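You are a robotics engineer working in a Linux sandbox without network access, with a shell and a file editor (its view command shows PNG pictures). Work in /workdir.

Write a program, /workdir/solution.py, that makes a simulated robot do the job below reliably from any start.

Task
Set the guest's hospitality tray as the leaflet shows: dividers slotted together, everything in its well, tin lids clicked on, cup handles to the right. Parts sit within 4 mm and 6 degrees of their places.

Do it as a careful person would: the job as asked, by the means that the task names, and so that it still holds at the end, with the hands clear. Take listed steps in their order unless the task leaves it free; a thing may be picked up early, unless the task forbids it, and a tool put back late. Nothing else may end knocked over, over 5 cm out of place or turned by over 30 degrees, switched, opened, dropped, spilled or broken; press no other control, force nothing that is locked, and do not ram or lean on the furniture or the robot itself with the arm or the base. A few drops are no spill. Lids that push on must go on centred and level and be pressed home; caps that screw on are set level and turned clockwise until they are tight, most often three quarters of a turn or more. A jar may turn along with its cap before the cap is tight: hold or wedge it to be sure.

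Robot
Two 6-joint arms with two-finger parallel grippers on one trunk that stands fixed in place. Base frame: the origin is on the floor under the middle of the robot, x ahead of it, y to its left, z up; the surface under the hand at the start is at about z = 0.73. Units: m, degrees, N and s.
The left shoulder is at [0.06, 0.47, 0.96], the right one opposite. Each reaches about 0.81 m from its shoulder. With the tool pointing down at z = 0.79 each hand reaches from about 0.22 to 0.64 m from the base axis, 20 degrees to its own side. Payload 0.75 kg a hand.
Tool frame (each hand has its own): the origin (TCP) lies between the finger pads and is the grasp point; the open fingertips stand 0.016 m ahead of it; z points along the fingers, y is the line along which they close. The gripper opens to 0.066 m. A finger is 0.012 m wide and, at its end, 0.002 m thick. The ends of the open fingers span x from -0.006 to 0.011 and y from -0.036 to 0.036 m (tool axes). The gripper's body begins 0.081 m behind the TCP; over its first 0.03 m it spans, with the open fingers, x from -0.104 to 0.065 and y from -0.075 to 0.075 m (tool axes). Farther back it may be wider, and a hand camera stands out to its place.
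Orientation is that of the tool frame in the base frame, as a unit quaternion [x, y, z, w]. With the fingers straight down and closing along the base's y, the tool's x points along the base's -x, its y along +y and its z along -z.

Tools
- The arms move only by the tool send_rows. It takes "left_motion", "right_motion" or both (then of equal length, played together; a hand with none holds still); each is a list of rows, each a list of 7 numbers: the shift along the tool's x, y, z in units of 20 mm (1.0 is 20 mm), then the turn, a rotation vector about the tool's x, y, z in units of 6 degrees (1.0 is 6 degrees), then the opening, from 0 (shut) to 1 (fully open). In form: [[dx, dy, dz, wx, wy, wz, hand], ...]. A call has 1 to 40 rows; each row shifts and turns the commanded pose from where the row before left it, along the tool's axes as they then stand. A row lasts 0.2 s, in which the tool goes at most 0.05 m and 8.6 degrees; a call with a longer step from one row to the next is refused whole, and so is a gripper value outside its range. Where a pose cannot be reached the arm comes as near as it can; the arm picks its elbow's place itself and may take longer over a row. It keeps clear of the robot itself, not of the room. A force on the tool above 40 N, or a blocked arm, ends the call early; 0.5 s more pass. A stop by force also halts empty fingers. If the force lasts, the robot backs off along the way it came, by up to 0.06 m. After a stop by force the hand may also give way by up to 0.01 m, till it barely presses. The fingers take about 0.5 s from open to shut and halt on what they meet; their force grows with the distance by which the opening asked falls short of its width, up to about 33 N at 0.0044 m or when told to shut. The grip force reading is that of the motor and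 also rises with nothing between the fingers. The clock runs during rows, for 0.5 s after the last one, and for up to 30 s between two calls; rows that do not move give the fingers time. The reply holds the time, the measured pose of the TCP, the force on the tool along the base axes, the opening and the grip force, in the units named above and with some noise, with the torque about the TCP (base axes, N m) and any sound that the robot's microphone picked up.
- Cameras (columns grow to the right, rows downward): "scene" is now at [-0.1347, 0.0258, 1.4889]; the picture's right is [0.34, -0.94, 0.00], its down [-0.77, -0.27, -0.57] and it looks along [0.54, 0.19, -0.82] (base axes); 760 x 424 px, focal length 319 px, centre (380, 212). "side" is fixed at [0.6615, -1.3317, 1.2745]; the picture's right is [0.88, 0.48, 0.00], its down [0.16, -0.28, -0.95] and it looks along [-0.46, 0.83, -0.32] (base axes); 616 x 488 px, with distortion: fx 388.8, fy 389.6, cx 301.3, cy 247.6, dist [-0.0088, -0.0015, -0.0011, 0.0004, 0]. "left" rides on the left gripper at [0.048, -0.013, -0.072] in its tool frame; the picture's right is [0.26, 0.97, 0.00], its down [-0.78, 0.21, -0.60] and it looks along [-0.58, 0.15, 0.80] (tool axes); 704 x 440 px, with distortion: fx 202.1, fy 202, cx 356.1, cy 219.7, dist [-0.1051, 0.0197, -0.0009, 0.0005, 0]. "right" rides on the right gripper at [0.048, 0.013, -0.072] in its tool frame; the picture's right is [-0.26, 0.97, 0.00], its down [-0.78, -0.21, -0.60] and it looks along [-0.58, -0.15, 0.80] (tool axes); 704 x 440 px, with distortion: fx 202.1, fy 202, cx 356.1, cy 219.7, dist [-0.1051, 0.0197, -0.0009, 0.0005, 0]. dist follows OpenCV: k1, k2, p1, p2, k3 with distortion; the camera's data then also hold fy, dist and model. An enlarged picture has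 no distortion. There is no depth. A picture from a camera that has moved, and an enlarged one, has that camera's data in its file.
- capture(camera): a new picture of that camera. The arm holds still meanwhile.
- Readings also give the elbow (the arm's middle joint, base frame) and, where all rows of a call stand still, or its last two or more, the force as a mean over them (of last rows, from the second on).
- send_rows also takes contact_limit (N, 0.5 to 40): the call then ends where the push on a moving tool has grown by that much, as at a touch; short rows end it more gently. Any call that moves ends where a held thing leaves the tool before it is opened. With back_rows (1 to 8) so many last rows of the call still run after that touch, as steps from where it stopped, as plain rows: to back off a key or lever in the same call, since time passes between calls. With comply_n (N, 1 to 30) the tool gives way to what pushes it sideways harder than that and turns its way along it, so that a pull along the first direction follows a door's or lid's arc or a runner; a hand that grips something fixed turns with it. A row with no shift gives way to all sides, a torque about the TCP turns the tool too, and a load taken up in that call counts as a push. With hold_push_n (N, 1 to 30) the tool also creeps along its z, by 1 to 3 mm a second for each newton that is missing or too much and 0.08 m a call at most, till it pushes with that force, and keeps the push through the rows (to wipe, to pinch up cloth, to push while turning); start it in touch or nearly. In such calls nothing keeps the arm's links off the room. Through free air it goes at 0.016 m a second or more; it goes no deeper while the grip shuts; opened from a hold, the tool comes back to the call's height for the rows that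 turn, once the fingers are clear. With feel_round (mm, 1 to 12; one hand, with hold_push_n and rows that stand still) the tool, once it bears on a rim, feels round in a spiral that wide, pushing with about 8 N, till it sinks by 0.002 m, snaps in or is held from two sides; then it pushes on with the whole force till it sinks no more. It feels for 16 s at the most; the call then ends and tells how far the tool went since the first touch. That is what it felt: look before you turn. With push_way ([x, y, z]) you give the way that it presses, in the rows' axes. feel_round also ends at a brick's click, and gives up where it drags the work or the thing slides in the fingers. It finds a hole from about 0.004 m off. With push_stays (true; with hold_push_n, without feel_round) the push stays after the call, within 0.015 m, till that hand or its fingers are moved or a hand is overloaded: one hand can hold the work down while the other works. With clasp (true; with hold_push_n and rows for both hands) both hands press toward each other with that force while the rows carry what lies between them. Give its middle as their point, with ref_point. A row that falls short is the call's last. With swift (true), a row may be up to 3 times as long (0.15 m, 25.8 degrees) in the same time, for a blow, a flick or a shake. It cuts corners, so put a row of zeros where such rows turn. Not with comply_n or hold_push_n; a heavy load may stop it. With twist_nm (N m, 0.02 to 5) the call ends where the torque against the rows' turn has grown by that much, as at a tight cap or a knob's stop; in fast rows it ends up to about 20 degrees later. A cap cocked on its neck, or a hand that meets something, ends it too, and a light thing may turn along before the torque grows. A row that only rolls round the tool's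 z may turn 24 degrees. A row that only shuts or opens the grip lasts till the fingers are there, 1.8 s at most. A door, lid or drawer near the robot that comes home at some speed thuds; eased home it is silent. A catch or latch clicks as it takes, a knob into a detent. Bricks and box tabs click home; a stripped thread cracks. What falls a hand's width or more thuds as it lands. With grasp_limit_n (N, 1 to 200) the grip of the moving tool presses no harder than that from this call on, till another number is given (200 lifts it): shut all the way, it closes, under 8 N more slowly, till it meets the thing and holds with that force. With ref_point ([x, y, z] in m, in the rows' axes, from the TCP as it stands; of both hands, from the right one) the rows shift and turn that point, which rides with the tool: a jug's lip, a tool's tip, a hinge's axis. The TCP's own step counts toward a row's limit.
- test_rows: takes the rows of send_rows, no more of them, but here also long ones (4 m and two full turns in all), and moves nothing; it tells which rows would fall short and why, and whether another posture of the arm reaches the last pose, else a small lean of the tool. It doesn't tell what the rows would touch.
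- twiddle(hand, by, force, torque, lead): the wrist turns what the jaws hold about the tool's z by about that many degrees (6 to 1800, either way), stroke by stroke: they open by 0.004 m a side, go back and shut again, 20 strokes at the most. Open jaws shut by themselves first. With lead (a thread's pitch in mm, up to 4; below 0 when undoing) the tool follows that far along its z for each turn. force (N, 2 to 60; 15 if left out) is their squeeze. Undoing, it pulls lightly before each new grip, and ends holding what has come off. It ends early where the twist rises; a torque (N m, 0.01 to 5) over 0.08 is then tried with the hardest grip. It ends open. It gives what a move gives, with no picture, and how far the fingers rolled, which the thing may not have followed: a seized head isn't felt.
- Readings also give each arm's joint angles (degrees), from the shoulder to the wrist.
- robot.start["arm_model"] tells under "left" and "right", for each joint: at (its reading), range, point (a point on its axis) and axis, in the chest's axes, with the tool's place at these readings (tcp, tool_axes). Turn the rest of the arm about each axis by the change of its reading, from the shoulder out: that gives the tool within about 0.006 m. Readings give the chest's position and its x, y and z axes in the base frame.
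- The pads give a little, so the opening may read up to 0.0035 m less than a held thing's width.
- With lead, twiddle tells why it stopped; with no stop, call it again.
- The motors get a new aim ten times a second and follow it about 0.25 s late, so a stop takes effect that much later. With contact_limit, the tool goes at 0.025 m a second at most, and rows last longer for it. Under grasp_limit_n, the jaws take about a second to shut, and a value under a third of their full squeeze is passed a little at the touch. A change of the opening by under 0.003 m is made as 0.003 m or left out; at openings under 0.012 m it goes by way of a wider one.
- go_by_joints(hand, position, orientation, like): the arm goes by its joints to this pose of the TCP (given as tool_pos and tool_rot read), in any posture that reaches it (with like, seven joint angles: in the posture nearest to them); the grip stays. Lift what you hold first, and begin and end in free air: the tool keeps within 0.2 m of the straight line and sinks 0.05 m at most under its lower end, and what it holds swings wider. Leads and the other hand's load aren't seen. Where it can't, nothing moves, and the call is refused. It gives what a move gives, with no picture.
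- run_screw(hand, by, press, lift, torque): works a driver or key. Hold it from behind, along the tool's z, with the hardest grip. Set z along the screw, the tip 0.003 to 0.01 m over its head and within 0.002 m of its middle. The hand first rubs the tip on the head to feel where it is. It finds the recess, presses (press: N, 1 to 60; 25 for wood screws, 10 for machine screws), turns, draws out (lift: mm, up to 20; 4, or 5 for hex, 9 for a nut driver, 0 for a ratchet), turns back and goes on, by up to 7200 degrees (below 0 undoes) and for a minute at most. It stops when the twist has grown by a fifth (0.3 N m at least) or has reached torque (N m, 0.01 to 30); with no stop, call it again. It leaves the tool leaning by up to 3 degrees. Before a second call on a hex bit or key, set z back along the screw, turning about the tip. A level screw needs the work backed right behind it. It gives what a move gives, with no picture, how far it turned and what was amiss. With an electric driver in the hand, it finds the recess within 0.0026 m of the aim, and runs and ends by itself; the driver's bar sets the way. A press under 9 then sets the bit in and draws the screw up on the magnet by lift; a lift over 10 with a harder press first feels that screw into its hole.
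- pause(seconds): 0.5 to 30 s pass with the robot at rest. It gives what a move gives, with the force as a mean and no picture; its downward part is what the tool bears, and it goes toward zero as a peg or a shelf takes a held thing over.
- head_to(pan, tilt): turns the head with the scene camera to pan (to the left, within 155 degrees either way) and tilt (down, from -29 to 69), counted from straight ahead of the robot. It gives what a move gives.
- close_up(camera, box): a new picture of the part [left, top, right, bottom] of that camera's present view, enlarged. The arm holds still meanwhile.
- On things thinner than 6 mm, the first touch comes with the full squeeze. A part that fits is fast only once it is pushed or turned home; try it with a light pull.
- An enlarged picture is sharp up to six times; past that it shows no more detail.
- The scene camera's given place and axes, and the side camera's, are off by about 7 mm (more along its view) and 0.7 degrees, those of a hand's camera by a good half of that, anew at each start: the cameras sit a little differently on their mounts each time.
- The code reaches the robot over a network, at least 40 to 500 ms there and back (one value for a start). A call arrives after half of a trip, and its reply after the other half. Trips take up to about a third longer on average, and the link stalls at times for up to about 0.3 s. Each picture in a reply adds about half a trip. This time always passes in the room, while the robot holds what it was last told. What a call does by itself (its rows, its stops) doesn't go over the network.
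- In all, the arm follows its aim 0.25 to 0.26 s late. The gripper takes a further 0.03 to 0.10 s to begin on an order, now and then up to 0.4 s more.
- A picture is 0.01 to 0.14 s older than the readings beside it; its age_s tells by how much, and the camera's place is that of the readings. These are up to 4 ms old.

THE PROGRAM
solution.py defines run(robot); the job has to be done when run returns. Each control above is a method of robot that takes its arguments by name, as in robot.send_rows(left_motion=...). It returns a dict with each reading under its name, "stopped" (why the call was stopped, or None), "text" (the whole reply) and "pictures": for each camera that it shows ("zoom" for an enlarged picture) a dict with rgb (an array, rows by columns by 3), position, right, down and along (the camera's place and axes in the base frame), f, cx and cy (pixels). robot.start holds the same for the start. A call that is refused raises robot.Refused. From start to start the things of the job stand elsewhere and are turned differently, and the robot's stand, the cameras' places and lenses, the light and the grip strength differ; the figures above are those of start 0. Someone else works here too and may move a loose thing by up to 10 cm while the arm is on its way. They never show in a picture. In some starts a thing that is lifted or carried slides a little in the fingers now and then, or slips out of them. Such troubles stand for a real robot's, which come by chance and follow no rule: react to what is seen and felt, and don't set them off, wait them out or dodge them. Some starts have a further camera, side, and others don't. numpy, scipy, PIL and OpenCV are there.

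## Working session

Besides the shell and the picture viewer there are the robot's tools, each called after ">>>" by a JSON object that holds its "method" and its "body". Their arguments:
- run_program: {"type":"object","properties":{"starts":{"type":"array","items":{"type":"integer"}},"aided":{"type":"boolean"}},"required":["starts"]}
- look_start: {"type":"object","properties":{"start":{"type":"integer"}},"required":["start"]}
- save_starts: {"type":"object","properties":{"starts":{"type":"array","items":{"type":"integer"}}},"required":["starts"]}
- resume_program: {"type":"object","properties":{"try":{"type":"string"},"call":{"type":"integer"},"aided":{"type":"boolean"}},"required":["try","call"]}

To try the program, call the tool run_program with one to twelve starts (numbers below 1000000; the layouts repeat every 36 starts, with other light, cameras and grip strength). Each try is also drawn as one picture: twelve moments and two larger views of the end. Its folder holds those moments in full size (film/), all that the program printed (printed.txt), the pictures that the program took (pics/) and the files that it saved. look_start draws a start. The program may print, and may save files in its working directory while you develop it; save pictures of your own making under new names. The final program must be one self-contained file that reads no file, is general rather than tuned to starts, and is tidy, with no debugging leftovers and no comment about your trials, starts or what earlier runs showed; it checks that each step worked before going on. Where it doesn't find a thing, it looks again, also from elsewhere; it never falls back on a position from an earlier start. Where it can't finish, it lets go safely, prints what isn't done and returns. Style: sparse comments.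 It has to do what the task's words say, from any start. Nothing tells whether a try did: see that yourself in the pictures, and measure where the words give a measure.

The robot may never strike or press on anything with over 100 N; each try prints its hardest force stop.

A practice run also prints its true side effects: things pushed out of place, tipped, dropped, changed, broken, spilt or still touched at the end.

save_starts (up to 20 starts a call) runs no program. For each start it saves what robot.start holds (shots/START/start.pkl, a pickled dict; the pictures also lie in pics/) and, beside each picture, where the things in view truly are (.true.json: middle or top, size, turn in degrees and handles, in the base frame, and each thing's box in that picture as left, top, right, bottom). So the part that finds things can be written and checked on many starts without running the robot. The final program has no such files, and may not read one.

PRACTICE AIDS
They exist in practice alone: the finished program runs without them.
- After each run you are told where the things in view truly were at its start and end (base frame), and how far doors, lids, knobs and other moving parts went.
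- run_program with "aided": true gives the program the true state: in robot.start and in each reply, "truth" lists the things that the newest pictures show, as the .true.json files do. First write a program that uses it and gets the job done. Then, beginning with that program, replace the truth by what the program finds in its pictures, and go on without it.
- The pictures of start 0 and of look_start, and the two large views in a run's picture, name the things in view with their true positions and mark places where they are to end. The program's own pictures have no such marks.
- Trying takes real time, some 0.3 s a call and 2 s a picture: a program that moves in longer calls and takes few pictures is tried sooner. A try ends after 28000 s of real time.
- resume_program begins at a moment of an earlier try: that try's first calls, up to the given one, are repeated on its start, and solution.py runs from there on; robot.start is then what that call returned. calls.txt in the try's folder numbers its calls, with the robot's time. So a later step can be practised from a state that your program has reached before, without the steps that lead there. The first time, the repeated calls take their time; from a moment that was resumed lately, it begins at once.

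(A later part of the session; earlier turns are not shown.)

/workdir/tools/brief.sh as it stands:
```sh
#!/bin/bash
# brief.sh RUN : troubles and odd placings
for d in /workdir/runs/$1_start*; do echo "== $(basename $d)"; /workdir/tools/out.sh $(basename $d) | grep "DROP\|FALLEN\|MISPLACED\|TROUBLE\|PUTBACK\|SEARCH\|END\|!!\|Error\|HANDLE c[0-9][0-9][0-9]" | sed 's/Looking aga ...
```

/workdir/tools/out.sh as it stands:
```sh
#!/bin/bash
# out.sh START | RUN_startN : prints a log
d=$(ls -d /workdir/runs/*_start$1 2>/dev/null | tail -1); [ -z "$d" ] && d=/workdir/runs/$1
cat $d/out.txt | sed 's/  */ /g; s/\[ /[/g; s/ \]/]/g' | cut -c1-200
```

>>> {"method": "run_program", "body": {"starts": [1,7,20,30]}}

```text
start 1: the program ran to its end; ended at 1786 s after 1554 calls; force stops 0; side effects: none; picture: runs/039_start1/film.png
truly, at the start (base frame, m): hospitality tray middle [0.412, 0.018, 0.743], turned -91.0 degrees; long divider middle [0.571, -0.002, 0.751], turned -83.0 degrees; short divider middle [0.455, -0.205, 0.751], turned 7.0 degrees; strong coffee capsule middle [0.402, -0.402, 0.744], turned -178.0 degrees; strong coffee capsule middle [0.299, -0.383, 0.744], turned -99.0 degrees; mild coffee capsule middle [0.328, -0.291, 0.744], turned -52.0 degrees; mild coffee capsule middle [0.599, -0.208, 0.744], turned 6.0 degrees; milk portion middle [0.356, -0.469, 0.743], turned 5.0 degrees; milk portion middle [0.464, -0.454, 0.743], turned 108.0 degrees; green tea tin middle [0.643, -0.33, 0.76], turned 74.0 degrees; breakfast tea tin middle [0.565, -0.344, 0.76], turned -107.0 degrees; sugar bowl middle [0.648, 0.423, 0.753], turned 11.0 degrees; sugar bowl lid middle [0.542, 0.49, 0.744], turned 130.0 degrees; saucer middle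 [0.349, 0.318, 0.74], turned -97.0 degrees; coffee cup middle [0.477, 0.25, 0.758], turned -4.0 degrees; saucer middle [0.361, 0.526, 0.74], turned -96.0 degrees
truly, at the end (base frame, m): hospitality tray middle [0.412, 0.019, 0.743], turned -91.0 degrees; long divider middle [0.427, 0.019, 0.755], turned -91.0 degrees; short divider middle [0.411, -0.063, 0.755], turned -1.0 degrees; strong coffee capsule middle [0.388, -0.088, 0.759], turned 30.0 degrees; strong coffee capsule middle [0.387, -0.131, 0.759], turned -72.0 degrees; mild coffee capsule middle [0.334, -0.086, 0.759], turned -4.0 degrees; mild coffee capsule middle [0.333, -0.129, 0.759], turned 25.0 degrees; milk portion middle [0.405, 0.066, 0.751], turned 124.0 degrees; milk portion middle [0.329, 0.066, 0.751], turned 116.0 degrees; green tea tin middle [0.472, 0.031, 0.768], turned 103.0 degrees; breakfast tea tin middle [0.471, -0.03, 0.768], turned -60.0 degrees; sugar bowl middle [0.47, -0.11, 0.761], turned -20.0 degrees; sugar bowl lid middle [0.47, -0.111, 0.791], turned 168.0 degrees; saucer middle [0.349, 0.318, 0.74], turned -97.0 degrees; coffee cup middle [0.477, 0.25, 0.758], turned -4.0 degrees; saucer middle [0.369, -0.005, 0.751], turned -54.0 degrees
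Not done: saucer, saucer, cup, cup

start 7: the program ran to its end; ended at 2269 s after 1561 calls; force stops 0; side effects: none; picture: runs/039_start7/film.png
truly, at the start (base frame, m): hospitality tray middle [0.462, -0.035, 0.743], turned -93.0 degrees; long divider middle [0.628, -0.011, 0.751], turned -96.0 degrees; short divider middle [0.463, -0.257, 0.751], turned 0.0 degrees; strong coffee capsule middle [0.385, -0.34, 0.744], turned 127.0 degrees; strong coffee capsule middle [0.406, -0.473, 0.744], turned 53.0 degrees; mild coffee capsule middle [0.442, -0.407, 0.744], turned 171.0 degrees; mild coffee capsule middle [0.676, -0.336, 0.744], turned -15.0 degrees; milk portion middle [0.666, -0.266, 0.743], turned -178.0 degrees; milk portion middle [0.328, -0.418, 0.743], turned 25.0 degrees; green tea tin middle [0.678, -0.45, 0.76], turned 41.0 degrees; breakfast tea tin middle [0.6, -0.357, 0.76], turned -62.0 degrees; sugar bowl middle [0.718, 0.282, 0.753], turned -2.0 degrees; sugar bowl lid middle [0.611, 0.394, 0.744], turned -92.0 degrees; saucer middle [0.391, 0.395, 0.74], turned 175.0 degrees; coffee cup middle [0.544, 0.211, 0.758], turned 9.0 degrees; saucer middle [0.759, 0.424, 0.74], turned -118.0 degrees
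truly, at the end (base frame, m): hospitality tray middle [0.462, -0.035, 0.743], turned -93.0 degrees; long divider middle [0.477, -0.036, 0.755], turned -93.0 degrees; short divider middle [0.459, -0.118, 0.755], turned -3.0 degrees; strong coffee capsule middle [0.433, -0.141, 0.759], turned 174.0 degrees; strong coffee capsule middle [0.431, -0.182, 0.759], turned 99.0 degrees; mild coffee capsule middle [0.379, -0.137, 0.759], turned -132.0 degrees; mild coffee capsule middle [0.378, -0.178, 0.759], turned 21.0 degrees; milk portion middle [0.457, 0.011, 0.751], turned 169.0 degrees; milk portion middle [0.381, 0.015, 0.751], turned -78.0 degrees; green tea tin middle [0.522, -0.026, 0.768], turned 78.0 degrees; breakfast tea tin middle [0.519, -0.086, 0.768], turned -18.0 degrees; sugar bowl middle [0.515, -0.167, 0.761], turned -33.0 degrees; sugar bowl lid middle [0.515, -0.166, 0.791], turned -166.0 degrees; saucer middle [0.452, 0.257, 0.74], turned 87.0 degrees; coffee cup middle [0.544, 0.211, 0.758], turned 9.0 degrees; saucer middle [0.416, -0.058, 0.748], turned -171.0 degrees
Not done: saucer, cup, bottle

start 20: the program ran to its end; ended at 2860 s after 1843 calls; force stops 0; side effects: none; picture: runs/039_start20/film.png
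truly, at the start (base frame, m): hospitality tray middle [0.457, -0.038, 0.743], turned -87.0 degrees; long divider middle [0.63, 0.021, 0.751], turned -96.0 degrees; short divider middle [0.467, -0.262, 0.751], turned 1.0 degrees; strong coffee capsule middle [0.418, -0.327, 0.744], turned -112.0 degrees; strong coffee capsule middle [0.591, -0.378, 0.744], turned -111.0 degrees; mild coffee capsule middle [0.344, -0.48, 0.744], turned 107.0 degrees; mild coffee capsule middle [0.759, -0.422, 0.744], turned 1.0 degrees; milk portion middle [0.409, -0.392, 0.743], turned 80.0 degrees; milk portion middle [0.456, -0.514, 0.743], turned -112.0 degrees; green tea tin middle [0.575, -0.468, 0.76], turned -91.0 degrees; breakfast tea tin middle [0.612, -0.303, 0.76], turned -80.0 degrees; sugar bowl middle [0.635, 0.39, 0.753], turned -113.0 degrees; sugar bowl lid middle [0.551, 0.417, 0.744], turned -9.0 degrees; saucer middle [0.398, 0.27, 0.74], turned -103.0 degrees; coffee cup middle [0.531, 0.204, 0.758], turned 13.0 degrees; saucer middle [0.371, 0.428, 0.74], turned -58.0 degrees
truly, at the end (base frame, m): hospitality tray middle [0.457, -0.038, 0.743], turned -87.0 degrees; long divider middle [0.472, -0.037, 0.755], turned -87.0 degrees; short divider middle [0.462, -0.119, 0.755], turned 3.0 degrees; strong coffee capsule middle [0.439, -0.147, 0.759], turned -68.0 degrees; strong coffee capsule middle [0.441, -0.188, 0.759], turned -88.0 degrees; mild coffee capsule middle [0.385, -0.148, 0.759], turned -180.0 degrees; mild coffee capsule middle [0.388, -0.19, 0.759], turned 134.0 degrees; milk portion middle [0.409, -0.392, 0.743], turned 80.0 degrees; milk portion middle [0.423, -0.051, 0.752], turned -126.0 degrees; green tea tin middle [0.516, -0.021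, 0.768], turned -48.0 degrees; breakfast tea tin middle [0.519, -0.082, 0.768], turned -38.0 degrees; sugar bowl middle [0.619, 0.389, 0.753], turned -148.0 degrees; sugar bowl lid middle [0.551, 0.417, 0.744], turned -9.0 degrees; saucer middle [0.389, 0.27, 0.74], turned -111.0 degrees; coffee cup middle [0.531, 0.204, 0.758], turned 13.0 degrees; saucer middle [0.407, 0.077, 0.748], turned -101.0 degrees
Not done: milk, milk, sugar bowl, green lid, sugar lid, saucer, cup, cup, bottle

start 30: the program ran to its end; ended at 2047 s after 1742 calls; force stops 0; side effects: none; picture: runs/039_start30/film.png
truly, at the start (base frame, m): hospitality tray middle [0.433, -0.089, 0.743], turned -88.0 degrees; long divider middle [0.594, -0.12, 0.751], turned -88.0 degrees; short divider middle [0.413, -0.307, 0.751], turned 0.0 degrees; strong coffee capsule middle [0.527, -0.548, 0.744], turned -174.0 degrees; strong coffee capsule middle [0.293, -0.422, 0.744], turned -112.0 degrees; mild coffee capsule middle [0.28, -0.519, 0.744], turned 158.0 degrees; mild coffee capsule middle [0.426, -0.501, 0.744], turned -101.0 degrees; milk portion middle [0.581, -0.355, 0.743], turned 56.0 degrees; milk portion middle [0.343, -0.521, 0.743], turned -7.0 degrees; green tea tin middle [0.683, -0.478, 0.76], turned -175.0 degrees; breakfast tea tin middle [0.666, -0.321, 0.76], turned 98.0 degrees; sugar bowl middle [0.664, 0.347, 0.753], turned -54.0 degrees; sugar bowl lid middle [0.479, 0.41, 0.744], turned -5.0 degrees; saucer middle [0.345, 0.226, 0.74], turned 157.0 degrees; coffee cup middle [0.483, 0.162, 0.758], turned 10.0 degrees; saucer middle [0.322, 0.378, 0.74], turned -88.0 degrees
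truly, at the end (base frame, m): hospitality tray middle [0.433, -0.089, 0.743], turned -88.0 degrees; long divider middle [0.447, -0.088, 0.755], turned -88.0 degrees; short divider middle [0.435, -0.171, 0.755], turned 2.0 degrees; strong coffee capsule middle [0.411, -0.196, 0.759], turned -103.0 degrees; strong coffee capsule middle [0.413, -0.237, 0.759], turned -60.0 degrees; mild coffee capsule middle [0.359, -0.239, 0.759], turned 61.0 degrees; mild coffee capsule middle [0.358, -0.197, 0.759], turned -2.0 degrees; milk portion middle [0.348, -0.044, 0.751], turned 48.0 degrees; milk portion middle [0.423, -0.043, 0.751], turned 5.0 degrees; green tea tin middle [0.624, -0.148, 0.762], turned -65.0 degrees; breakfast tea tin middle [0.493, -0.135, 0.768], turned 150.0 degrees; sugar bowl middle [0.387, 0.022, 0.761], turned -83.0 degrees; sugar bowl lid middle [0.479, 0.41, 0.744], turned -5.0 degrees; saucer middle [0.339, 0.226, 0.74], turned 156.0 degrees; coffee cup middle [0.525, 0.143, 0.752], turned 64.0 degrees; saucer middle [0.39, -0.114, 0.748], turned 81.0 degrees
Not done: green tin, sugar bowl, green lid, red lid, sugar lid, saucer, cup, cup, bottle
```

```bash
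cd /workdir; tools/brief.sh 039 70 | grep -v HANDLE
```

```text
== 039_start1

c253 the strong capsule has been moved.
DROP c288 strong capsule row 6 of 18 [387.35 -251.08 787.3] w 0.0
c288 test drop.
 FALLEN c302 strong capsule 0.53 [371.76 -276.54 757.76] tilt 65
c308 the strong capsule has been moved.
 FALLEN c322 strong capsule 0.56 [371.86 -276.5 757.81] tilt 64
c329 the strong capsule has been moved.
 FALLEN c343 strong capsule 0.53 [371.56 -276.36 758.22] tilt 64
c845 1.0015151515151515 is not a number from 0 to 1.
DROP c1075 saucer row 28 of 30 [369.68 -11.72 797.12] w 0.0
c1075 test drop.
 FALLEN c1091 saucer 1.00 [352.79 -10.84 766.3] tilt 119
c1095 the saucer is not where it was.
 FALLEN c1110 saucer 1.00 [352.86 -10.98 766.28] tilt 119
c1115 the saucer has been moved.
 FALLEN c1130 saucer 1.00 [352.91 -10.99 766.24] tilt 119
c1133 the saucer is not where it was.
 FALLEN c1147 saucer 1.00 [352.86 -10.99 766.28] tilt 119
c1151 the saucer is not where it was.
 FALLEN c1166 saucer 1.00 [352.88 -10.98 766.27] tilt 119
c1166 GAVE UP saucer
c1171 the saucer has been moved.
 FALLEN c1185 saucer 1.00 [352.92 -10.99 766.22] tilt 119
c1193 the saucer is not where it was.
 FALLEN c1207 saucer 1.00 [352.9 -10.99 766.24] tilt 119
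c1215 the saucer is not where it was.
 FALLEN c1229 saucer 1.00 [352.88 -10.99 766.27] tilt 119
c1237 the saucer is not where it was.
 FALLEN c1251 saucer 1.00 [352.87 -10.98 766.28] tilt 119
c1256 the saucer is not where it was.
 FALLEN c1270 saucer 1.00 [352.88 -10.98 766.27] tilt 119
c1270 GAVE UP saucer
c1278 the saucer is not where it was.
 FALLEN c1292 saucer 1.00 [352.87 -10.98 766.28] tilt 119
c1297 the saucer has been moved.
 FALLEN c1312 saucer 1.00 [352.9 -10.98 766.22] tilt 119
c1317 the saucer has been moved.
 FALLEN c1331 saucer 1.00 [352.89 -10.98 766.25] tilt 119
c1339 the saucer is not where it was.
 FALLEN c1354 saucer 1.00 [352.88 -10.99 766.28] tilt 119
c1410 the saucer has been moved.
 FALLEN c1424 saucer 1.00 [352.86 -10.99 766.27] tilt 119
c1432 the saucer is not where it was.
 FALLEN c1446 saucer 1.00 [352.84 -10.99 766.29] tilt 119
c1451 the saucer has been moved.
 FALLEN c1466 saucer 1.00 [352.83 -10.99 766.31] tilt 119
c1471 the saucer has been moved.
 FALLEN c1485 saucer 1.00 [352.84 -10.99 766.29] tilt 119
 FALLEN c1553 saucer 0.99 [352.81 -10.99 766.29] tilt 119
c1553 Not done: saucer, saucer, cup, cup
END c1553 real 2805 cpu 369
== 039_start20

DROP c394 milk row 19 of 25 [367.93 9.25 814.71] w 0.0
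c394 test drop.
 FALLEN c408 milk 0.48 [414.72 -49.4 756.18] tilt 95
 FALLEN c408 milk 0.43 [826.54 52.58 755.9] tilt 74
 FALLEN c408 milk 0.45 [690.79 -155.87 757.85] tilt 30
 FALLEN c408 milk 0.68 [823.16 165.23 756.54] tilt 83
c425 the milk is out of reach. (+3)
c507 GAVE UP milk
c515 the milk is out of reach. (+4)
c618 GAVE UP milk
c626 the milk is out of reach. (+11)
 !! 994 send_rows stopped in row 5 (left hand): the held thing left the tool; the commanded pose is now the me
c994 the left arm was stopped: stopped in row 5 (left hand): the held thing left the tool; the commanded pose 
 FALLEN c1008 sugar bowl 0.62 [608.47 442.28 761.56] tilt 80
 FALLEN c1008 sugar bowl 0.63 [602.48 440.8 766.81] tilt 76
 FALLEN c1008 sugar bowl 0.42 [493.29 192.95 773.97] tilt 104
 FALLEN c1008 sugar bowl 0.44 [726.92 90.19 773.87] tilt 81
 FALLEN c1008 sugar bowl 0.41 [834.01 -191.5 774.17] tilt 51
 FALLEN c1008 sugar bowl 0.45 [828.42 -253.69 771.62] tilt 97
c1008 GAVE UP sugar bowl
c1044 1.0015151515151515 is not a number from 0 to 1.
c1065 the milk is out of reach. (+2)
DROP c1143 green lid row 18 of 20 [514.78 -13.42 825.1] w 0.0
c1143 test drop.
c1157 GAVE UP green lid
c1165 the milk is out of reach. (+7)
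DROP c1420 saucer row 11 of 25 [437.89 211.17 789.93] w 0.0
c1420 test drop.
 FALLEN c1434 saucer 0.75 [442.23 300.14 749.78] tilt 21
 FALLEN c1434 saucer 0.61 [394.28 276.23 750.71] tilt 22
 FALLEN c1434 saucer 0.63 [395.27 276.73 749.39] tilt 22
 FALLEN c1434 saucer 0.62 [395.62 276.88 749.12] tilt 22
 FALLEN c1434 saucer 0.62 [395.52 276.87 749.29] tilt 22
 FALLEN c1434 saucer 0.45 [815.72 159.45 792.74] tilt 90
 FALLEN c1434 saucer 0.45 [739.32 -70.16 798.41] tilt 104
 FALLEN c1434 saucer 0.43 [744.95 -72.14 792.34] tilt 108
c1434 GAVE UP saucer
c1495 the saucer has been moved.
c1517 the milk is out of reach. (+2)
c1602 1.0015151515151515 is not a number from 0 to 1.
 FALLEN c1616 cup 0.67 [428.6 180.48 758.34] tilt 85
c1616 GAVE UP cup
c1632 the cup's handle is not to be seen.
 FALLEN c1646 cup 0.68 [428.65 180.46 758.3] tilt 85
c1663 the cup's handle is not to be seen.
 FALLEN c1677 cup 0.68 [428.5 180.39 758.51] tilt 85
c1694 the cup's handle is not to be seen.
 FALLEN c1708 cup 0.66 [428.43 180.35 758.62] tilt 85
c1725 the cup's handle is not to be seen.
 FALLEN c1738 cup 0.67 [428.67 180.5 758.27] tilt 85
c1782 the left arm has met something.
 FALLEN c1796 cup 0.66 [428.75 180.46 758.16] tilt 85
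c1796 GAVE UP bottle
 FALLEN c1841 cup 0.67 [428.79 180.48 758.13] tilt 85
c1841 Not done: milk, milk, sugar bowl, green lid, sugar lid, saucer, cup, cup, bottle
END c1841 real 4720 cpu 1433
== 039_start30

DROP c234 strong capsule row 17 of 19 [416.11 -188.14 775.32] w 0.0
c234 test drop.
 FALLEN c248 strong capsule 0.63 [418.36 -194.41 759.35] tilt 47
DROP c364 mild capsule row 8 of 18 [427.58 -325.16 809.34] w 0.0
c364 test drop.
DROP c589 green tin row 17 of 25 [514.82 -94.02 826.74] w 0.0
c589 test drop.
 FALLEN c603 green tin 0.73 [615.82 -139.31 770.95] tilt 123
c610 the green tin is out of reach. (+3)
c685 GAVE UP green tin
c692 the green tin is out of reach. (+7)
c961 GAVE UP sugar bowl
c970 the green tin is out of reach. (+3)
DROP c1070 red lid row 15 of 17 [498.28 -126.3 823.08] w 0.0
c1070 test drop.
c1084 GAVE UP red lid
c1091 the green tin is out of reach. (+7)
c1340 the left arm has met something.
c1353 GAVE UP saucer
PUTBACK c1375
c1384 the green tin is out of reach. (+2)
c1445 the cup is not where it was.
c1459 GAVE UP cup
c1466 the green tin is out of reach. (+3)
 !! 1570 send_rows None ['heard: thud']
DROP c1572 bottle row 20 of 38 [459.89 120. 978.27] w 0.0
c1572 test drop.
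 FALLEN c1588 cup 0.76 [519.27 141.27 759.27] tilt 82
 FALLEN c1588 bottle 0.70 [687.6 190.16 760.47] tilt 91
c1588 GAVE UP bottle
c1595 the green tin is out of reach.
 FALLEN c1609 cup 0.72 [522.22 142.06 755.87] tilt 85
c1616 the green tin is out of reach.
 FALLEN c1630 cup 0.76 [520.99 141.76 757.3] tilt 83
c1637 the green tin is out of reach.
 FALLEN c1651 cup 0.72 [522.19 142.08 755.92] tilt 85
c1658 the green tin is out of reach.
 FALLEN c1672 cup 0.72 [522.19 142.08 755.94] tilt 85
 FALLEN c1742 cup 0.77 [518.81 141.12 759.79] tilt 82
c1742 Not done: green tin, sugar bowl, green lid, red lid, sugar lid, saucer, cup, cup, bottle
END c1742 real 3070 cpu 371
== 039_start7

 MISPLACED c97 long divider [-3.34 0.85 -0.18 0.21] tilt 1.7 t 118
DROP c449 milk row 10 of 21 [453.92 -147.93 798.22] w 0.0
c449 test drop.
 FALLEN c463 milk 0.63 [447.64 -250.58 758.71] tilt 85
 FALLEN c463 milk 0.57 [448.17 -251.42 758.15] tilt 88
 FALLEN c463 milk 0.42 [734.46 -139.39 756.89] tilt 78
 FALLEN c463 milk 0.41 [692.19 -214.3 758.65] tilt 82
 FALLEN c463 milk 0.46 [711.92 -138.8 759.97] tilt 28
 FALLEN c463 milk 0.54 [678.34 170.54 756.58] tilt 87
 FALLEN c463 milk 0.58 [833.47 75.06 758.61] tilt 83
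 FALLEN c463 milk 0.40 [847.62 115.45 760.57] tilt 107
DROP c772 sugar bowl row 7 of 15 [500.73 -148.59 831.97] w 0.0
c772 test drop.
 FALLEN c786 sugar bowl 0.76 [425.51 -66.11 765.95] tilt 79
DROP c1111 saucer row 13 of 29 [483.12 197.37 869.66] w 0.0
c1111 test drop.
 FALLEN c1125 saucer 0.56 [414.98 233.69 783.71] tilt 107
 FALLEN c1125 saucer 0.56 [415.57 233.98 783.12] tilt 107
 FALLEN c1125 saucer 0.44 [744.03 139.49 782.35] tilt 52
 FALLEN c1125 saucer 0.47 [455.61 251.78 742.76] tilt 0
 FALLEN c1125 saucer 0.49 [696.62 386.47 790.06] tilt 81
 FALLEN c1125 saucer 0.40 [701.07 387.65 785.18] tilt 80
c1130 the saucer has been moved.
 FALLEN c1144 saucer 0.55 [413.6 232.99 785.37] tilt 107
 FALLEN c1144 saucer 0.44 [733.5 402.42 757.64] tilt 6
 FALLEN c1144 saucer 0.56 [757.71 131.55 775.73] tilt 49
 FALLEN c1144 saucer 0.49 [695.19 386.08 790.] tilt 80
c1151 the saucer is not where it was.
 FALLEN c1165 saucer 0.47 [748.99 140.78 780.36] tilt 50
 FALLEN c1165 saucer 0.42 [656.39 124.83 767.47] tilt 28
 FALLEN c1165 saucer 0.48 [782.28 41.36 780.05] tilt 47
 FALLEN c1165 saucer 0.47 [697.14 386.36 787.3] tilt 79
 FALLEN c1165 saucer 0.41 [401.57 228.48 797.27] tilt 115
 FALLEN c1165 saucer 0.46 [455.97 251.98 742.42] tilt 0
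 FALLEN c1165 saucer 0.46 [455.81 251.87 742.56] tilt 0
c1220 no saucer (search skipped).
 FALLEN c1234 saucer 0.48 [748.33 140.6 780.54] tilt 51
 FALLEN c1234 saucer 0.47 [421.28 235.98 779.76] tilt 98
 FALLEN c1234 saucer 0.48 [782.15 41.37 780.19] tilt 47
 FALLEN c1234 saucer 0.43 [745.27 152.36 794.36] tilt 104
 FALLEN c1234 saucer 0.49 [411.4 232.47 787.] tilt 107
 FALLEN c1234 saucer 0.46 [455.97 251.97 742.43] tilt 0
 FALLEN c1234 saucer 0.43 [385.51 -57.62 790.99] tilt 107
 FALLEN c1234 saucer 0.46 [455.82 251.87 742.57] tilt 0
c1234 no saucer (search skipped).
 FALLEN c1241 saucer 0.46 [748.78 140.73 780.41] tilt 50
 FALLEN c1241 saucer 0.48 [782.19 41.36 780.15] tilt 47
 FALLEN c1241 saucer 0.52 [412.86 233.22 785.15] tilt 107
 FALLEN c1241 saucer 0.46 [455.97 251.98 742.42] tilt 0
 FALLEN c1241 saucer 0.45 [385.09 -57.53 791.73] tilt 108
 FALLEN c1241 saucer 0.49 [407.12 230.45 791.98] tilt 106
c1241 GAVE UP saucer
c1256 the saucer is not where it was.
 FALLEN c1270 saucer 0.49 [404.42 229.58 794.49] tilt 106
 FALLEN c1270 saucer 0.42 [418.19 459.64 782.55] tilt 56
 FALLEN c1270 saucer 0.57 [412.81 232.64 786.37] tilt 106
 FALLEN c1270 saucer 0.48 [765.48 143.2 777.52] tilt 50
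 FALLEN c1270 saucer 0.47 [747.53 140.42 780.64] tilt 51
 FALLEN c1270 saucer 0.41 [762.08 -51.82 792.62] tilt 109
c1275 the saucer has been moved.
 FALLEN c1289 saucer 0.57 [413.47 232.94 785.55] tilt 107
 FALLEN c1289 saucer 0.42 [419.48 234.97 781.76] tilt 97
 FALLEN c1289 saucer 0.44 [691.62 165.82 797.52] tilt 88
c1296 the saucer is not where it was.
 FALLEN c1310 saucer 0.57 [413.74 232.98 785.33] tilt 107
 FALLEN c1310 saucer 0.47 [419.95 234.82 782.27] tilt 97
 FALLEN c1310 saucer 0.42 [759.59 139.23 782.75] tilt 50
 FALLEN c1310 saucer 0.43 [751.44 142.24 786.67] tilt 51
c1315 the saucer has been moved.
```

```bash
cd /workdir; cat src/50_find.py
```

```text
AREA = np.array([(0.2, -0.66), (0.84, 0.72)])


def tint(rgb):
    """Colour without brightness: red against green, and both against blue."""
    rgb = np.asarray(rgb, np.float32)
    r, g, b = np.moveaxis(rgb, -1, 0)
    return np.stack([r - g, (r + g) / 2 - b], -1) / (rgb.max(-1)[..., None] + 10)


class Overhead:
    """A picture redrawn as from above; it is true for what lies at height z."""

    def __init__(self, view, z, cell, area=AREA):
        self.origin, self.cell = area[0], cell
        X, Y = np.meshgrid(*(np.arange(a, b, cell) for a, b in area.T), indexing="ij")
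        P = apply(inv(view.T), np.stack([X, Y, 0 * X + z], -1))
        uv = view.pixels(P)
        self.seen = view.clear(uv) & (P[..., 2] > 0.02)
        blur = max(0.3, 0.35 * cell * view.f[0] / (view.T[2, 3] - z) * 0.7)
        self.rgb = cv2.remap(cv2.GaussianBlur(view.rgb, (0, 0), blur), uv.astype(np.float32), None, cv2.INTER_LINEAR, borderMode=cv2.BORDER_REPLICATE)

    def grain(self):
        """The edges' directions, as two layers: the cosine and the sine of twice their angle."""
        x = np.sqrt(self.rgb.astype(np.float32) + 6) * 16
        x = cv2.GaussianBlur(cv2.transform(x, np.array([[0.33, 0.4, 0.27], [0.9, -0.9, 0], [0.4, 0.4, -0.8]], np.float32)), (0, 0), 0.7)
        gx, gy = (cv2.Scharr(x, cv2.CV_32F, *d, scale=1 / 32) for d in ((0, 1), (1, 0)))
        xx, xy, yy = ((a * b).sum(-1) for a, b in ((gx, gx), (gx, gy), (gy, gy)))
        scale = self.seen / (xx + yy + 12)
        return [((yy - xx) * scale).astype(np.float32), (-2 * xy * scale).astype(np.float32)]

    def response(self, layer, P, weights):
        n = int(np.abs(P[:, :2]).max() / self.cell) + 2
        kernel = np.zeros((2 * n + 1,) * 2, np.float32)
        np.add.at(kernel, tuple(np.rint(P[:, :2] / self.cell).astype(int).T + n), weights)
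        return cv2.filter2D(layer, -1, kernel, borderType=cv2.BORDER_CONSTANT)

    def edge_response(self, grain, P, t):
        a = 2 * np.arctan2(t[:, 1], t[:, 0])
        return self.response(grain[0], P, np.cos(a) / len(a)) + self.response(grain[1], P, np.sin(a) / len(a))

    def peaks(self, score, yaws, count, apart, least):
        """The best places (x, y, yaw) of score(yaw), a map like this one."""
        best, way = np.full(self.seen.shape, -9, np.float32), np.zeros(self.seen.shape)
        for yaw in yaws:
            s = score(yaw)
            way[s > best] = yaw
            best = np.maximum(best, s)
        found = []
        while len(found) < count and best.max() > least:
            i, j = np.unravel_index(best.argmax(), best.shape)
            found.append((*(self.origin + np.array([i, j]) * self.cell), way[i, j]))
            cv2.circle(best, (int(j), int(i)), int(apart / self.cell), -9, -1)
        return found


def patch(x0, x1, y0, y1, weight):
    """Rows of x, y and weight that fill a rectangle given in mm."""
    P = np.array([(x, y) for x in np.arange(x0, x1, 1.9) for y in np.arange(y0, y1, 1.9)]) * MM
    return np.c_[P, np.full(len(P), weight / len(P))]


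def stencil_peaks(top, layer, stencil, yaws, count):
    layer = (layer * top.seen).astype(np.float32)
    return top.peaks(lambda yaw: top.response(layer, stencil[:, :2] @ turn_z(yaw)[:2, :2].T, stencil[:, 2]), yaws, count, 0.03, 0.2)


def masked(view, C, shape, T, others, margin=0.012):
    """A sight of the part of a picture around a shape, with what the other things hide of it blanked out."""
    seen = apply(inv(C) @ T, shape.skin)
    far = max(np.median(seen[:, 2]), 0.05)
    part = view.part(seen[seen[:, 2] > min(0.01, seen[:, 2].max() - 1e-6)], 10 + margin * view.f[0] / far)
    mask = part.blind.copy()
    for other_shape, other in others:
        for hull in other_shape.hulls:
            P = apply(inv(C) @ other, hull)
            part.cover(mask, P, 1.5 + 0.0012 * view.f[0] / max(np.median(P[:, 2]), 0.05))
    return part, C, mask


def in_front(things, thing, eye):
    """The things that may hide this one from the eye."""
    def far(t):
        return norm(t.middle[:2] - eye[:2])

    def before(t):
        if thing.kind.name == "tray":
            return True
        if t.kind.name == "tray":
            return not overlap(thing, t) and behind_box(apply(inv(t.T) @ thing.T, thing.shape.skin), apply(inv(t.T), eye), *t.shape.skin[[0, -1]]).any()
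        for a, b, sign in ((t, thing, 1), (thing, t, -1)):
            if isinstance(a.shape, Divider) and not isinstance(b.shape, Divider):
                return sign * np.prod(apply(inv(a.T), [eye, b.middle])[:, 1]) < 0
        if norm(t.middle[:2] - thing.middle[:2]) < max(t.shape.radius, thing.shape.radius) and not isinstance(t.shape, Divider):
            return t.middle[2] > thing.middle[2]
        return far(t) < far(thing) or isinstance(t.shape, Divider)

    return [(t.shape, t.T) for t in things if t is not thing and before(t)]


def colour_error(thing, view, C, mask):
    """How far the colour that a thing shows is from that of its kind."""
    eye = apply(inv(thing.T), C[:3, 3]) / MM
    P = ring(*thing.kind.ring, 2.0)[0]
    uv = view.pixels(apply(inv(C) @ thing.T, P[~thing.shape.hides(P, eye)] * MM))
    u, v = np.rint(uv[view.clear(uv, mask)]).astype(int).T
    if len(u) < 4:
        return 1.0
    rgb = view.rgb[v, u]
    dull = thing.kind.colour == WHITE and np.median(rgb) < 0.9 * np.median(view.rgb)
    return float(np.percentile(np.linalg.norm(tint(rgb) - thing.kind.colour, axis=1), 40)) + dull


def face_handle(cup, view, C, mask):
    """Turns a cup to where the picture shows its handle, and tells how well it shows."""
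    def support(yaw):
        T = inv(C) @ cup.T @ flat(0, 0, 0, yaw)
        P, t = cup.shape.handle(inv(T)[:3, 3] / MM, 1.5)
        uv, ahead = (view.pixels(apply(T, Q * MM)) for Q in (P, P + 0.1 * t))
        ok = view.clear(uv, mask)
        if not ok.any():
            return 0.0
        offset, weight = view.edges(uv[ok], unit(ahead - uv)[ok, ::-1] * (-1, 1), 2)
        return (weight * np.exp(-offset ** 2 / 2)).sum() / (ok.sum() + 25)

    best, yaw = max((support(yaw), yaw) for yaw in np.arange(360) * DEG)
    cup.T = cup.T @ flat(0, 0, 0, yaw)
    return best


def seam(view, C, mask, lid):
    """How dark a band runs under a lid's rim: the gap that it leaves till it has clicked. It is 1 if the place does not show."""
    eye = apply(inv(lid.T), C[:3, 3])
    a, z = np.meshgrid(np.arctan2(eye[1], eye[0]) + np.linspace(-50, 50, 80) * DEG, np.arange(-4.5, 3.1, 0.2))
    uv = view.pixels(apply(inv(C) @ lid.T, np.stack([24.05 * np.cos(a), 24.05 * np.sin(a), z], -1) * MM))
    shown = view.clear(uv, mask).all(0)
    if shown.sum() < 20:
        return 1.0
    light = cv2.remap(view.rgb.sum(-1, np.float32), uv[:, shown].astype(np.float32), None, cv2.INTER_LINEAR)
    light = np.lib.stride_tricks.sliding_window_view(np.median(light / np.median(light, 0), 1), 5).max(1)
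    return float((np.minimum(np.maximum.accumulate(light), np.maximum.accumulate(light[::-1])[::-1]) - light).max())


def find_tray(view, things):
    """The tray's best fit anywhere in a picture."""
    top = Overhead(view, TABLE + RIM * MM, 3 * MM)
    grain = [cv2.GaussianBlur(layer, (0, 0), 1.0) for layer in top.grain()]
    rim = [(x * (OUTER[0] - 3), y * (OUTER[1] - 3), 0) for x, y in ((-1, -1), (1, -1), (1, 1), (-1, 1))]
    P, t = joined([line(rim[i - 1], rim[i], 2) for i in range(4)])
    shape, fits = KINDS["tray"].shape, []
    for x, y, yaw in top.peaks(lambda a: top.edge_response(grain, P @ turn_z(a).T * MM, t @ turn_z(a).T), np.arange(0, 180, 2) * DEG, 4, 0.025, 0.1):
        sight = masked(view, view.T, shape, flat(x, y, TABLE, yaw), [], 0.03)
        for T in (flat(x, y, TABLE, yaw), flat(x, y, TABLE, yaw + np.pi)):
            mask = masked(view, view.T, shape, T, [(t.shape, T @ t.seat) for t in things if t.seat is not None], 0.03)[2]
            fits.append(locate(shape, T, spread(np.array([7, 7, 8]), np.array([0.7, 0.7, 1.5])), [(sight[0], view.T, mask if mask.shape == sight[2].shape else None)]))
        if any(fit.good(0.7) for fit in fits):
            break
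    return max(fits, key=lambda fit: fit.match, default=None)


def find_leaflet(view):
    """The leaflet's pose, if the picture shows it."""
    top, sheet = Overhead(view, TABLE, 4 * MM, AREA + ((0, 0), (0.06, 0))), Sheet()
    light = cv2.morphologyEx(top.rgb.min(-1), cv2.MORPH_CLOSE, np.ones((3, 3), np.uint8))
    ground, paper = np.percentile(light[top.seen], (50, 96))
    half = sheet.half / MM
    stencil = np.vstack([patch(1, 20, -half, half, 1), patch(-20, -1, -half, half, -1)] +
                        [patch(0, 70, s * (half + d) - 7, s * (half + d) + 7, w) for s in (-1, 1) for d, w in ((-7, 0.3), (14, -0.3))])
    fits = []
    for x, y, yaw in stencil_peaks(top, np.clip((light - ground) / max(paper - ground, 1), 0, 1), stencil, np.arange(-30, 31, 1.5) * DEG, 3):
        T = flat(x, y, TABLE, yaw) @ pose(R=rot((0, sheet.lean, 0)))
        fits.append(locate(sheet, T, spread(np.array([8, 8, 1]), np.array([0.2, 2, 1.5])), [masked(view, view.T, sheet, T, [], 0.03)]))
    best = max(fits, key=lambda fit: fit.match, default=None)
    return best.T if best and best.good(0.45) else None


def find_divider(kind, view, things):
    """A divider that stands in its holder; which way round it stands is only a guess."""
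    rest = copy.copy(view)
    rest.blind = view.blind.copy()
    for thing in things:
        rest.cover(rest.blind, apply(inv(view.T) @ thing.T, thing.shape.skin))
    top = Overhead(rest, TABLE + 0.036, 2 * MM)
    wood = np.exp(-(np.linalg.norm(tint(top.rgb) - WOOD, axis=-1) / 0.22) ** 4)
    half = kind.shape.radius / MM
    stencil = np.vstack([patch(-half, half, -2, 2, 1)] + [patch(-half, half, s * 48 - 4, s * 48 + 4, -0.4) for s in (-1, 1)] +
                        [patch(s * (half + d) - 10, s * (half + d) + 10, -3, 3, w) for s in (-1, 1) for d, w in ((-10, 0.2), (14, -0.4))])
    shape, best = Divider(2 * half, kind.shape.slot, kind.shape.slot_up, HOLDERS[kind.name]), None
    for x, y, yaw in stencil_peaks(top, wood, stencil, np.arange(-45, 135, 2) * DEG, 4):
        for turn in (0, np.pi):
            thing = Thing(kind, flat(x, y, TABLE + 0.004, yaw + turn), spread(np.array([8, 8, 0.7]), np.array([0.3, 0.3, 1.5])), shape)
            fit = locate(shape, thing.T, thing.cov, [masked(view, view.T, shape, thing.T, in_front(things, thing, view.T[:3, 3]), 0.025)])
            if fit.good(0.55, 120) and (best is None or fit.match > best[0]):
                best = fit.match, Thing(kind, fit.T, spread(np.array([2, 2, 1]), np.array([1, 0.3, 0.5])), shape)


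def find_round(view, wanted, things, area=AREA, least=0.6):
    """Finds the wanted kinds of round things where they stand upright on the table, beside the things already known."""
    wanted, things, found, trials = list(wanted), list(things), [], []
    eye, cov = view.T[:3, 3], spread(np.array([2.5, 2.5, 0.7]), np.array([0.3, 0.3, 1]))
    for shape in dict.fromkeys(kind.shape for kind in wanted):
        top = Overhead(view, TABLE + shape.crown[0][1] * MM, 1.3 * MM, area)
        P, t = joined([ring(r, 0, 1.0)[:2] for r, _ in shape.crown])
        grain = [cv2.GaussianBlur(layer, (0, 0), 0.6) for layer in top.grain()]
        for x, y, _ in top.peaks(lambda yaw: top.edge_response(grain, P * MM, t), [0], 14, 0.012, 0.15):
            trials += [Thing(kind, flat(x, y, TABLE), cov) for kind in dict.fromkeys(wanted) if kind.shape is shape]

    def rated(trial):
        sight = masked(view, view.T, trial.shape, trial.T, in_front(things, trial, eye))
        error = colour_error(trial, *sight)
        if error > 0.5:
            return 0.0
        body = BODIES.get(trial.shape, trial.shape)
        fit = refine(body, trial.T, trial.T, cov, [sight], (4, 3, 2))
        trial.T, trial.sight = fit.T, sight
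        return fit.match * min(1, fit.count / 30) - 1.5 * max(0, colour_error(trial, *sight) - 0.2)

    def free(trial):
        return not any(overlap(trial, other) for other in things)

    for _ in range(2):
        scores = [(rated(trial), i) for i, trial in enumerate(trials) if trial.kind in wanted and free(trial)]
        for score, i in sorted(scores, reverse=True):
            trial = trials[i]
            if score > least and trial.kind in wanted and free(trial) and (not found or rated(trial) > least):
                if trial.shape is CUP:
                    face_handle(trial, *trial.sight)
                trial.cov, trial.sight = spread(np.array([1.5, 1.5, 0.7]), np.array([0.3, 0.3, 8])), None
                wanted.remove(trial.kind)
                things.append(trial)
                found.append(trial)
    return found


def unexplained(view, things):
    """The picture with the edges of the known things marked as blind."""
    rest = copy.copy(view)
    rest.blind = view.blind.copy()
    for thing in things:
        part, C, mask = masked(view, view.T, thing.shape, thing.T, in_front(things, thing, view.T[:3, 3]))
        for uv in sample(thing.shape.sunk_to(thing.hidden), thing.T, part, C, mask, 0.8 * MM)[0] + view.c - part.c:
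            cv2.circle(rest.blind, np.rint(uv).astype(int), 2, 1, -1)
    return rest


def resting(shape, R, x, y, z):
    """The pose of a shape turned by R whose middle is over (x, y) and whose lowest point is at height z."""
    return pose((*((x, y) - R[:2, 2] * shape.height / 2), z - (shape.skin @ R[2]).min()), R)


def find_fallen(view, kind, things, x, y):
    """A round thing that leans or lies within 0.1 m of (x, y), also on top of others, and how well it shows."""
    shape, eye, level = BODIES.get(kind.shape, kind.shape), view.T[:3, 3], TABLE + 0.03
    top = Overhead(view, level, max(1.3 * MM, shape.size / 45), np.array([x, y]) + np.array([[-1], [1]]) * (0.11 + shape.size / 2))
    grain = [cv2.GaussianBlur(layer, (0, 0), 0.9) for layer in top.grain()]
    count, peaks = int(np.clip(40000 * shape.size ** 2, 150, 700)), []
    for i, z in enumerate(np.linspace(0.999, -0.45, count)):
        axis = np.array([np.sqrt(1 - z * z) * np.cos(2.4 * i), np.sqrt(1 - z * z) * np.sin(2.4 * i), z])
        T = resting(shape, rot(unit(np.cross(UP, axis)) * np.arccos(z)), x, y, TABLE + 0.012)
        P, t = shape.outline(apply(inv(T), eye), top.cell)
        P, ahead, middle = (towards(apply(T, Q), eye, level) for Q in (P, P + 1e-4 * t, [(0, 0, shape.height / 2)]))
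        lengthwise = np.abs((ahead - P) @ axis) > np.abs(np.cross(ahead - P, axis)[:, 2])
        score = sum(np.sqrt(top.edge_response(grain, (P - middle)[part], (ahead - P)[part]).clip(0)) for part in (lengthwise, ~lengthwise) if part.any())
        for *at, _ in top.peaks(lambda _: score, [0], 2, 0.015, 0):
            shift = np.r_[at - middle[0, :2], 0] * (eye[2] - T[2, 3]) / (eye[2] - level)
            peaks.append((score[tuple(np.rint((at - top.origin) / top.cell).astype(int))], Thing(kind, pose(shift) @ T, None)))
    tried, best = [], (None, 0.0)
    for _, trial in sorted(peaks, key=lambda peak: -peak[0]):
        if len(tried) < 24 and not any(norm(trial.middle - t.middle) < 0.008 and trial.T[:3, 2] @ t.T[:3, 2] > 0.95 for t in tried):
            tried.append(copy.copy(trial))
            sight = masked(view, view.T, trial.shape, trial.T, in_front(things, trial, eye))
            along, about_middle = np.r_[unit(trial.middle - eye), 0, 0, 0], carry(trial.T[:3, 3] - trial.middle)
            trial.cov = about_middle @ (spread(1.5, 6) + np.outer(along, along) * 0.012 ** 2) @ about_middle.T
            trial.T = locate(shape, trial.T, trial.cov, [sight], 2).T
            rating = all_round(shape, trial.T, *sight) * min(1, coloured(kind, trial.T, *sight))
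            if rating > best[1] and apply(trial.T, shape.skin)[:, 2].min() > TABLE - 0.015:
                best = trial, rating
                if trial.shape is CUP:
                    face_handle(trial, *sight)
    return best


def all_round(shape, T, view, C, mask):
    """How much of a shape's outline a picture shows, among the edges of the direction that shows worst."""
    uv, n, _ = sample(shape, T, view, C, np.zeros_like(mask), 0.8 * MM)
    if len(uv) < 60:
        return 0.0
    offset, weight = view.edges(uv, n, 2)
    shown = view.clear(uv, mask)
    found, due = ((n.T * w) @ n for w in (shown & (weight > 0) & (np.abs(offset) < 1), 0.35 + 0.65 * shown))
    return np.linalg.eigvals(np.linalg.solve(due + np.eye(2), found)).real.min()


def coloured(kind, T, view, C, mask):
    """How much of a thing's picture has its colour, against what is to be expected at least."""
    inside = np.zeros_like(mask)
    view.cover(inside, apply(inv(C) @ T, BODIES.get(kind.shape, kind.shape).skin))
    rgb = view.rgb[(inside > 0) & (mask == 0)]
    if len(rgb) < 50:
        return 0.0
    white = (np.linalg.norm(tint(rgb) - WHITE, axis=1) < 0.15) & (rgb.min(1) > 0.55 * np.percentile(view.rgb, 90))
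    own = np.linalg.norm(tint(rgb) - kind.colour, axis=1) < 0.25
    return (white if kind.colour == WHITE else own | white if kind.shape is MILK else own).mean() / (0.1 if kind.shape is BOTTLE else 0.4 if kind.shape.height > 0.05 else 0.65)


def overlap(thing, other):
    """Whether a round thing would stand where another thing is."""
    x, y, _ = np.abs(apply(inv(other.T), thing.middle)) / MM
    r = thing.shape.radius / MM - 3
    if other.kind.name == "tray":
        return x < OUTER[0] + r and y < OUTER[1] + r
    if isinstance(other.shape, Divider):
        return x < other.shape.radius / MM + r and y < r
    return np.hypot(x, y) < other.shape.radius / MM + r
```

```bash
cd /workdir; cat exp/fallen.py; cat tools/lib.py; ls runs/039_start1 | grep -v "^fit" | head -60 | tr '\n' ' '
```

```text
exec(open('tools/lib.py').read())
import time
def case(run,n):
    v=View(pickle.load(open(f'runs/{run}/pano{n}.pkl','rb'))); d=pickle.load(open(f'runs/{run}/world{n}.pkl','rb')); v.T=d['head']
    job=Job(FakeRobot(int(run.split('start')[1]))); w=job.world
    w.things=[Thing(KINDS[k],T,spread(1,1)) for k,T in d['things']]; w.tray=w.things[0]; w.fixtures=d['fixtures']; w.head=d['head']
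    for t,s in zip(w.things,d['seats']):
        t.seat=s
        for slot in w.slots:
            if s is not None and slot.kind.shape is t.kind.shape and norm((s-slot.seat)[:3,3])<0.01: t.hidden=slot.hides
    return v,w
def draw(v,shape,T,label,half=110):
    c=v.project(apply(T,(0,0,shape.height/2))).astype(int).clip(half,(v.w-half,v.h-half))
    part=v.part(apply(inv(v.T),[v.on_plane(c+d,TABLE) for d in (-half,half)]),0)
    im=overlay(part,[(shape,T,v.T,None)],k=1.5); cv2.putText(im,label,(4,14),0,0.45,(255,255,0)); return im
if __name__=='__main__':
    ims=[]
    for run,n,name,drop,xy in (('036_start43',1522,'cup',None,(0.36,0.15)),('036_start42',1336,'saucer',None,(0.3,0.2)),('036_start45',1001,'saucer',None,(0.3,0.1)),
        ('036_start43',1522,'saucer',1,(0.36,0.15)),('036_start42',1336,'cup',None,(0.35,0.0)),('036_start42',1336,'milk',None,(0.35,0.0)),('036_start42',1336,'green lid',None,(0.35,0.0)),('036_start42',1336,'sugar lid',None,(0.35,0.0)),('036_start42',1336,'bottle',None,(0.35,0.0)),('036_start42',1336,'mild capsule',None,(0.35,-0.1)),('036_start42',1336,'sugar bowl',None,(0.35,0.0)),('036_start42',1336,'red tin',None,(0.35,0.0))):
        v,w=case(run,n); kind=KINDS[name]
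        if drop: w.things.remove(max((t for t in w.things if t.kind is kind),key=lambda t:t.T[1,3]))
        t0=time.time(); rest=unexplained(v,w.things); t1=time.time()
        r,T=find_fallen(rest,kind,w.things,*xy)
        print(run,name,'%.2f'%r,None if T is None else (T[:3,3]*1000).round(), None if T is None else round(np.degrees(np.arccos(T[2,2]))),'%.1f %.1f s'%(t1-t0,time.time()-t1))
        if T is not None: ims.append(draw(v,BODIES.get(kind.shape,kind.shape),T,'%s %.2f'%(name,r)))
    show('a',grid(ims,4))
import glob, json, pickle, sys
for f in sorted(glob.glob('/workdir/src/*.py')):
    exec(compile(open(f).read(), f, 'exec'), globals())
np.set_printoptions(precision=4, suppress=True, linewidth=200)
def loadpic(path):
    p=json.load(open(path.replace('.png','.json')))
    p['rgb']=cv2.cvtColor(cv2.imread(path),cv2.COLOR_BGR2RGB)
    return p
def load(path): return View(loadpic(path))
def show(name,rgb): cv2.imwrite('/workdir/view/'+name+'.png',cv2.cvtColor(np.ascontiguousarray(rgb),cv2.COLOR_RGB2BGR))
def overlay(view,items,k=1.5,gamma=0.7,crop=None):
    im=cv2.resize((255*(view.rgb/255.)**gamma).astype(np.uint8),None,fx=k,fy=k,interpolation=cv2.INTER_CUBIC)
    for shape,T,C,mask in items:
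        uv,n,J=sample(shape,T,view,C,mask,step_for(shape,T,view,C,3))
        if not len(uv): continue
        o,w=view.edges(uv,n,2)
        for p,a,b in zip(uv,o,w):
            cv2.circle(im,tuple(np.rint(((p+0.5)*k-0.5)*16).astype(int)),10,(0,255,0) if b>0 and abs(a)<1 else (255,0,0),-1,cv2.LINE_AA,4)
    if crop: im=im[int(crop[1]*k):int(crop[3]*k),int(crop[0]*k):int(crop[2]*k)]
    return im
def grid(ims,cols=2):
    h=max(i.shape[0] for i in ims); w=max(i.shape[1] for i in ims); rows=(len(ims)+cols-1)//cols
    M=np.zeros((rows*h,cols*w,3),np.uint8)
    for k,i in enumerate(ims): M[(k//cols)*h:(k//cols)*h+i.shape[0],(k%cols)*w:(k%cols)*w+i.shape[1]]=i
    return M
def mmdeg(d): return np.r_[d[:3]/MM,d[3:]/DEG].round(2)
def pano(s):
    return View(pickle.load(open(sorted(glob.glob(f'/workdir/runs/*_start{s}/pano.pkl'))[-1],'rb')))
class FakeRobot:
    Refused = RuntimeError
    def __init__(self, s): self.start = pickle.load(open(f'/workdir/shots/{s % 36}/start.pkl', 'rb'))
def offline(s, done=0):
    job = Job(FakeRobot(s)); w = job.world
    d = pickle.load(open(sorted(glob.glob(f'/workdir/runs/*_start{s}/world.pkl'))[-1], 'rb'))
    w.things = [Thing(KINDS[n], T, spread(1, 1)) for n, T in d['things']]; w.tray = w.things[0]; w.fixtures = d['fixtures']
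    for slot in w.slots[:done]: seat(w, slot)
    return job
def seat(w, slot, t=None):
    t = t or [t for t in w.things if t.kind is slot.kind and t.seat is None][0]
    t.seat, slot.thing = slot.seat, t; w.follow_tray()
def surveyed(): return sorted({int(p.split('_start')[1].split('/')[0]) for p in glob.glob('/workdir/runs/*/world.pkl')})
def restore(run, n=''):
    s = int(run.split('start')[1]); job = Job(FakeRobot(s)); w = job.world
    d = pickle.load(open(f'/workdir/runs/{run}/world{n}.pkl', 'rb'))
    w.things = [Thing(KINDS[k], T, spread(1, 1)) for k, T in d['things']]; w.tray = w.things[0]; w.fixtures = d['fixtures']; w.head = d['head']
    for t, seat_ in zip(w.things, d.get('seats', [])):
        t.seat = seat_
        for slot in w.slots:
            if seat_ is not None and slot.kind is t.kind and slot.holds(seat_, 1.5): slot.thing = t
    return job
_pics = {}
def pic_of(run, call):
    if run not in _pics:
        calls = [int(l.split()[0]) for l in open(f'/workdir/runs/{run}/calls.txt') if l.split()[-1] in ('capture', 'close_up')]
        files = sorted((p for p in glob.glob(f'/workdir/runs/{run}/pics/*.png') if not p.split('/')[-1].startswith('000')), key=lambda p: int(p.split('/')[-1].split('_')[0]))
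        _pics[run] = dict(zip(calls[::-1], files[::-1]))
    return _pics[run][call]
calls.txt film film.png out.txt pano.pkl pano1091.pkl pano1110.pkl pano1130.pkl pano1147.pkl pano1166.pkl pano1185.pkl pano1207.pkl pano1229.pkl pano1251.pkl pano1270.pkl pano1292.pkl pano1312.pkl pano1331.pkl pano1354.pkl pano1424.pkl pano1446.pkl pano1466.pkl pano1485.pkl pano1553.pkl pano268.pkl pano302.pkl pano322.pkl pano343.pkl pano859.pkl pics printed.txt solution.py steps.pkl world.pkl world1091.pkl world1110.pkl world1130.pkl world1147.pkl world1166.pkl world1185.pkl world1207.pkl world1229.pkl world1251.pkl world1270.pkl world1292.pkl world1312.pkl world1331.pkl world1354.pkl world1424.pkl world1446.pkl world1466.pkl world1485.pkl world1553.pkl world268.pkl world302.pkl world322.pkl world343.pkl world859.pkl 
```

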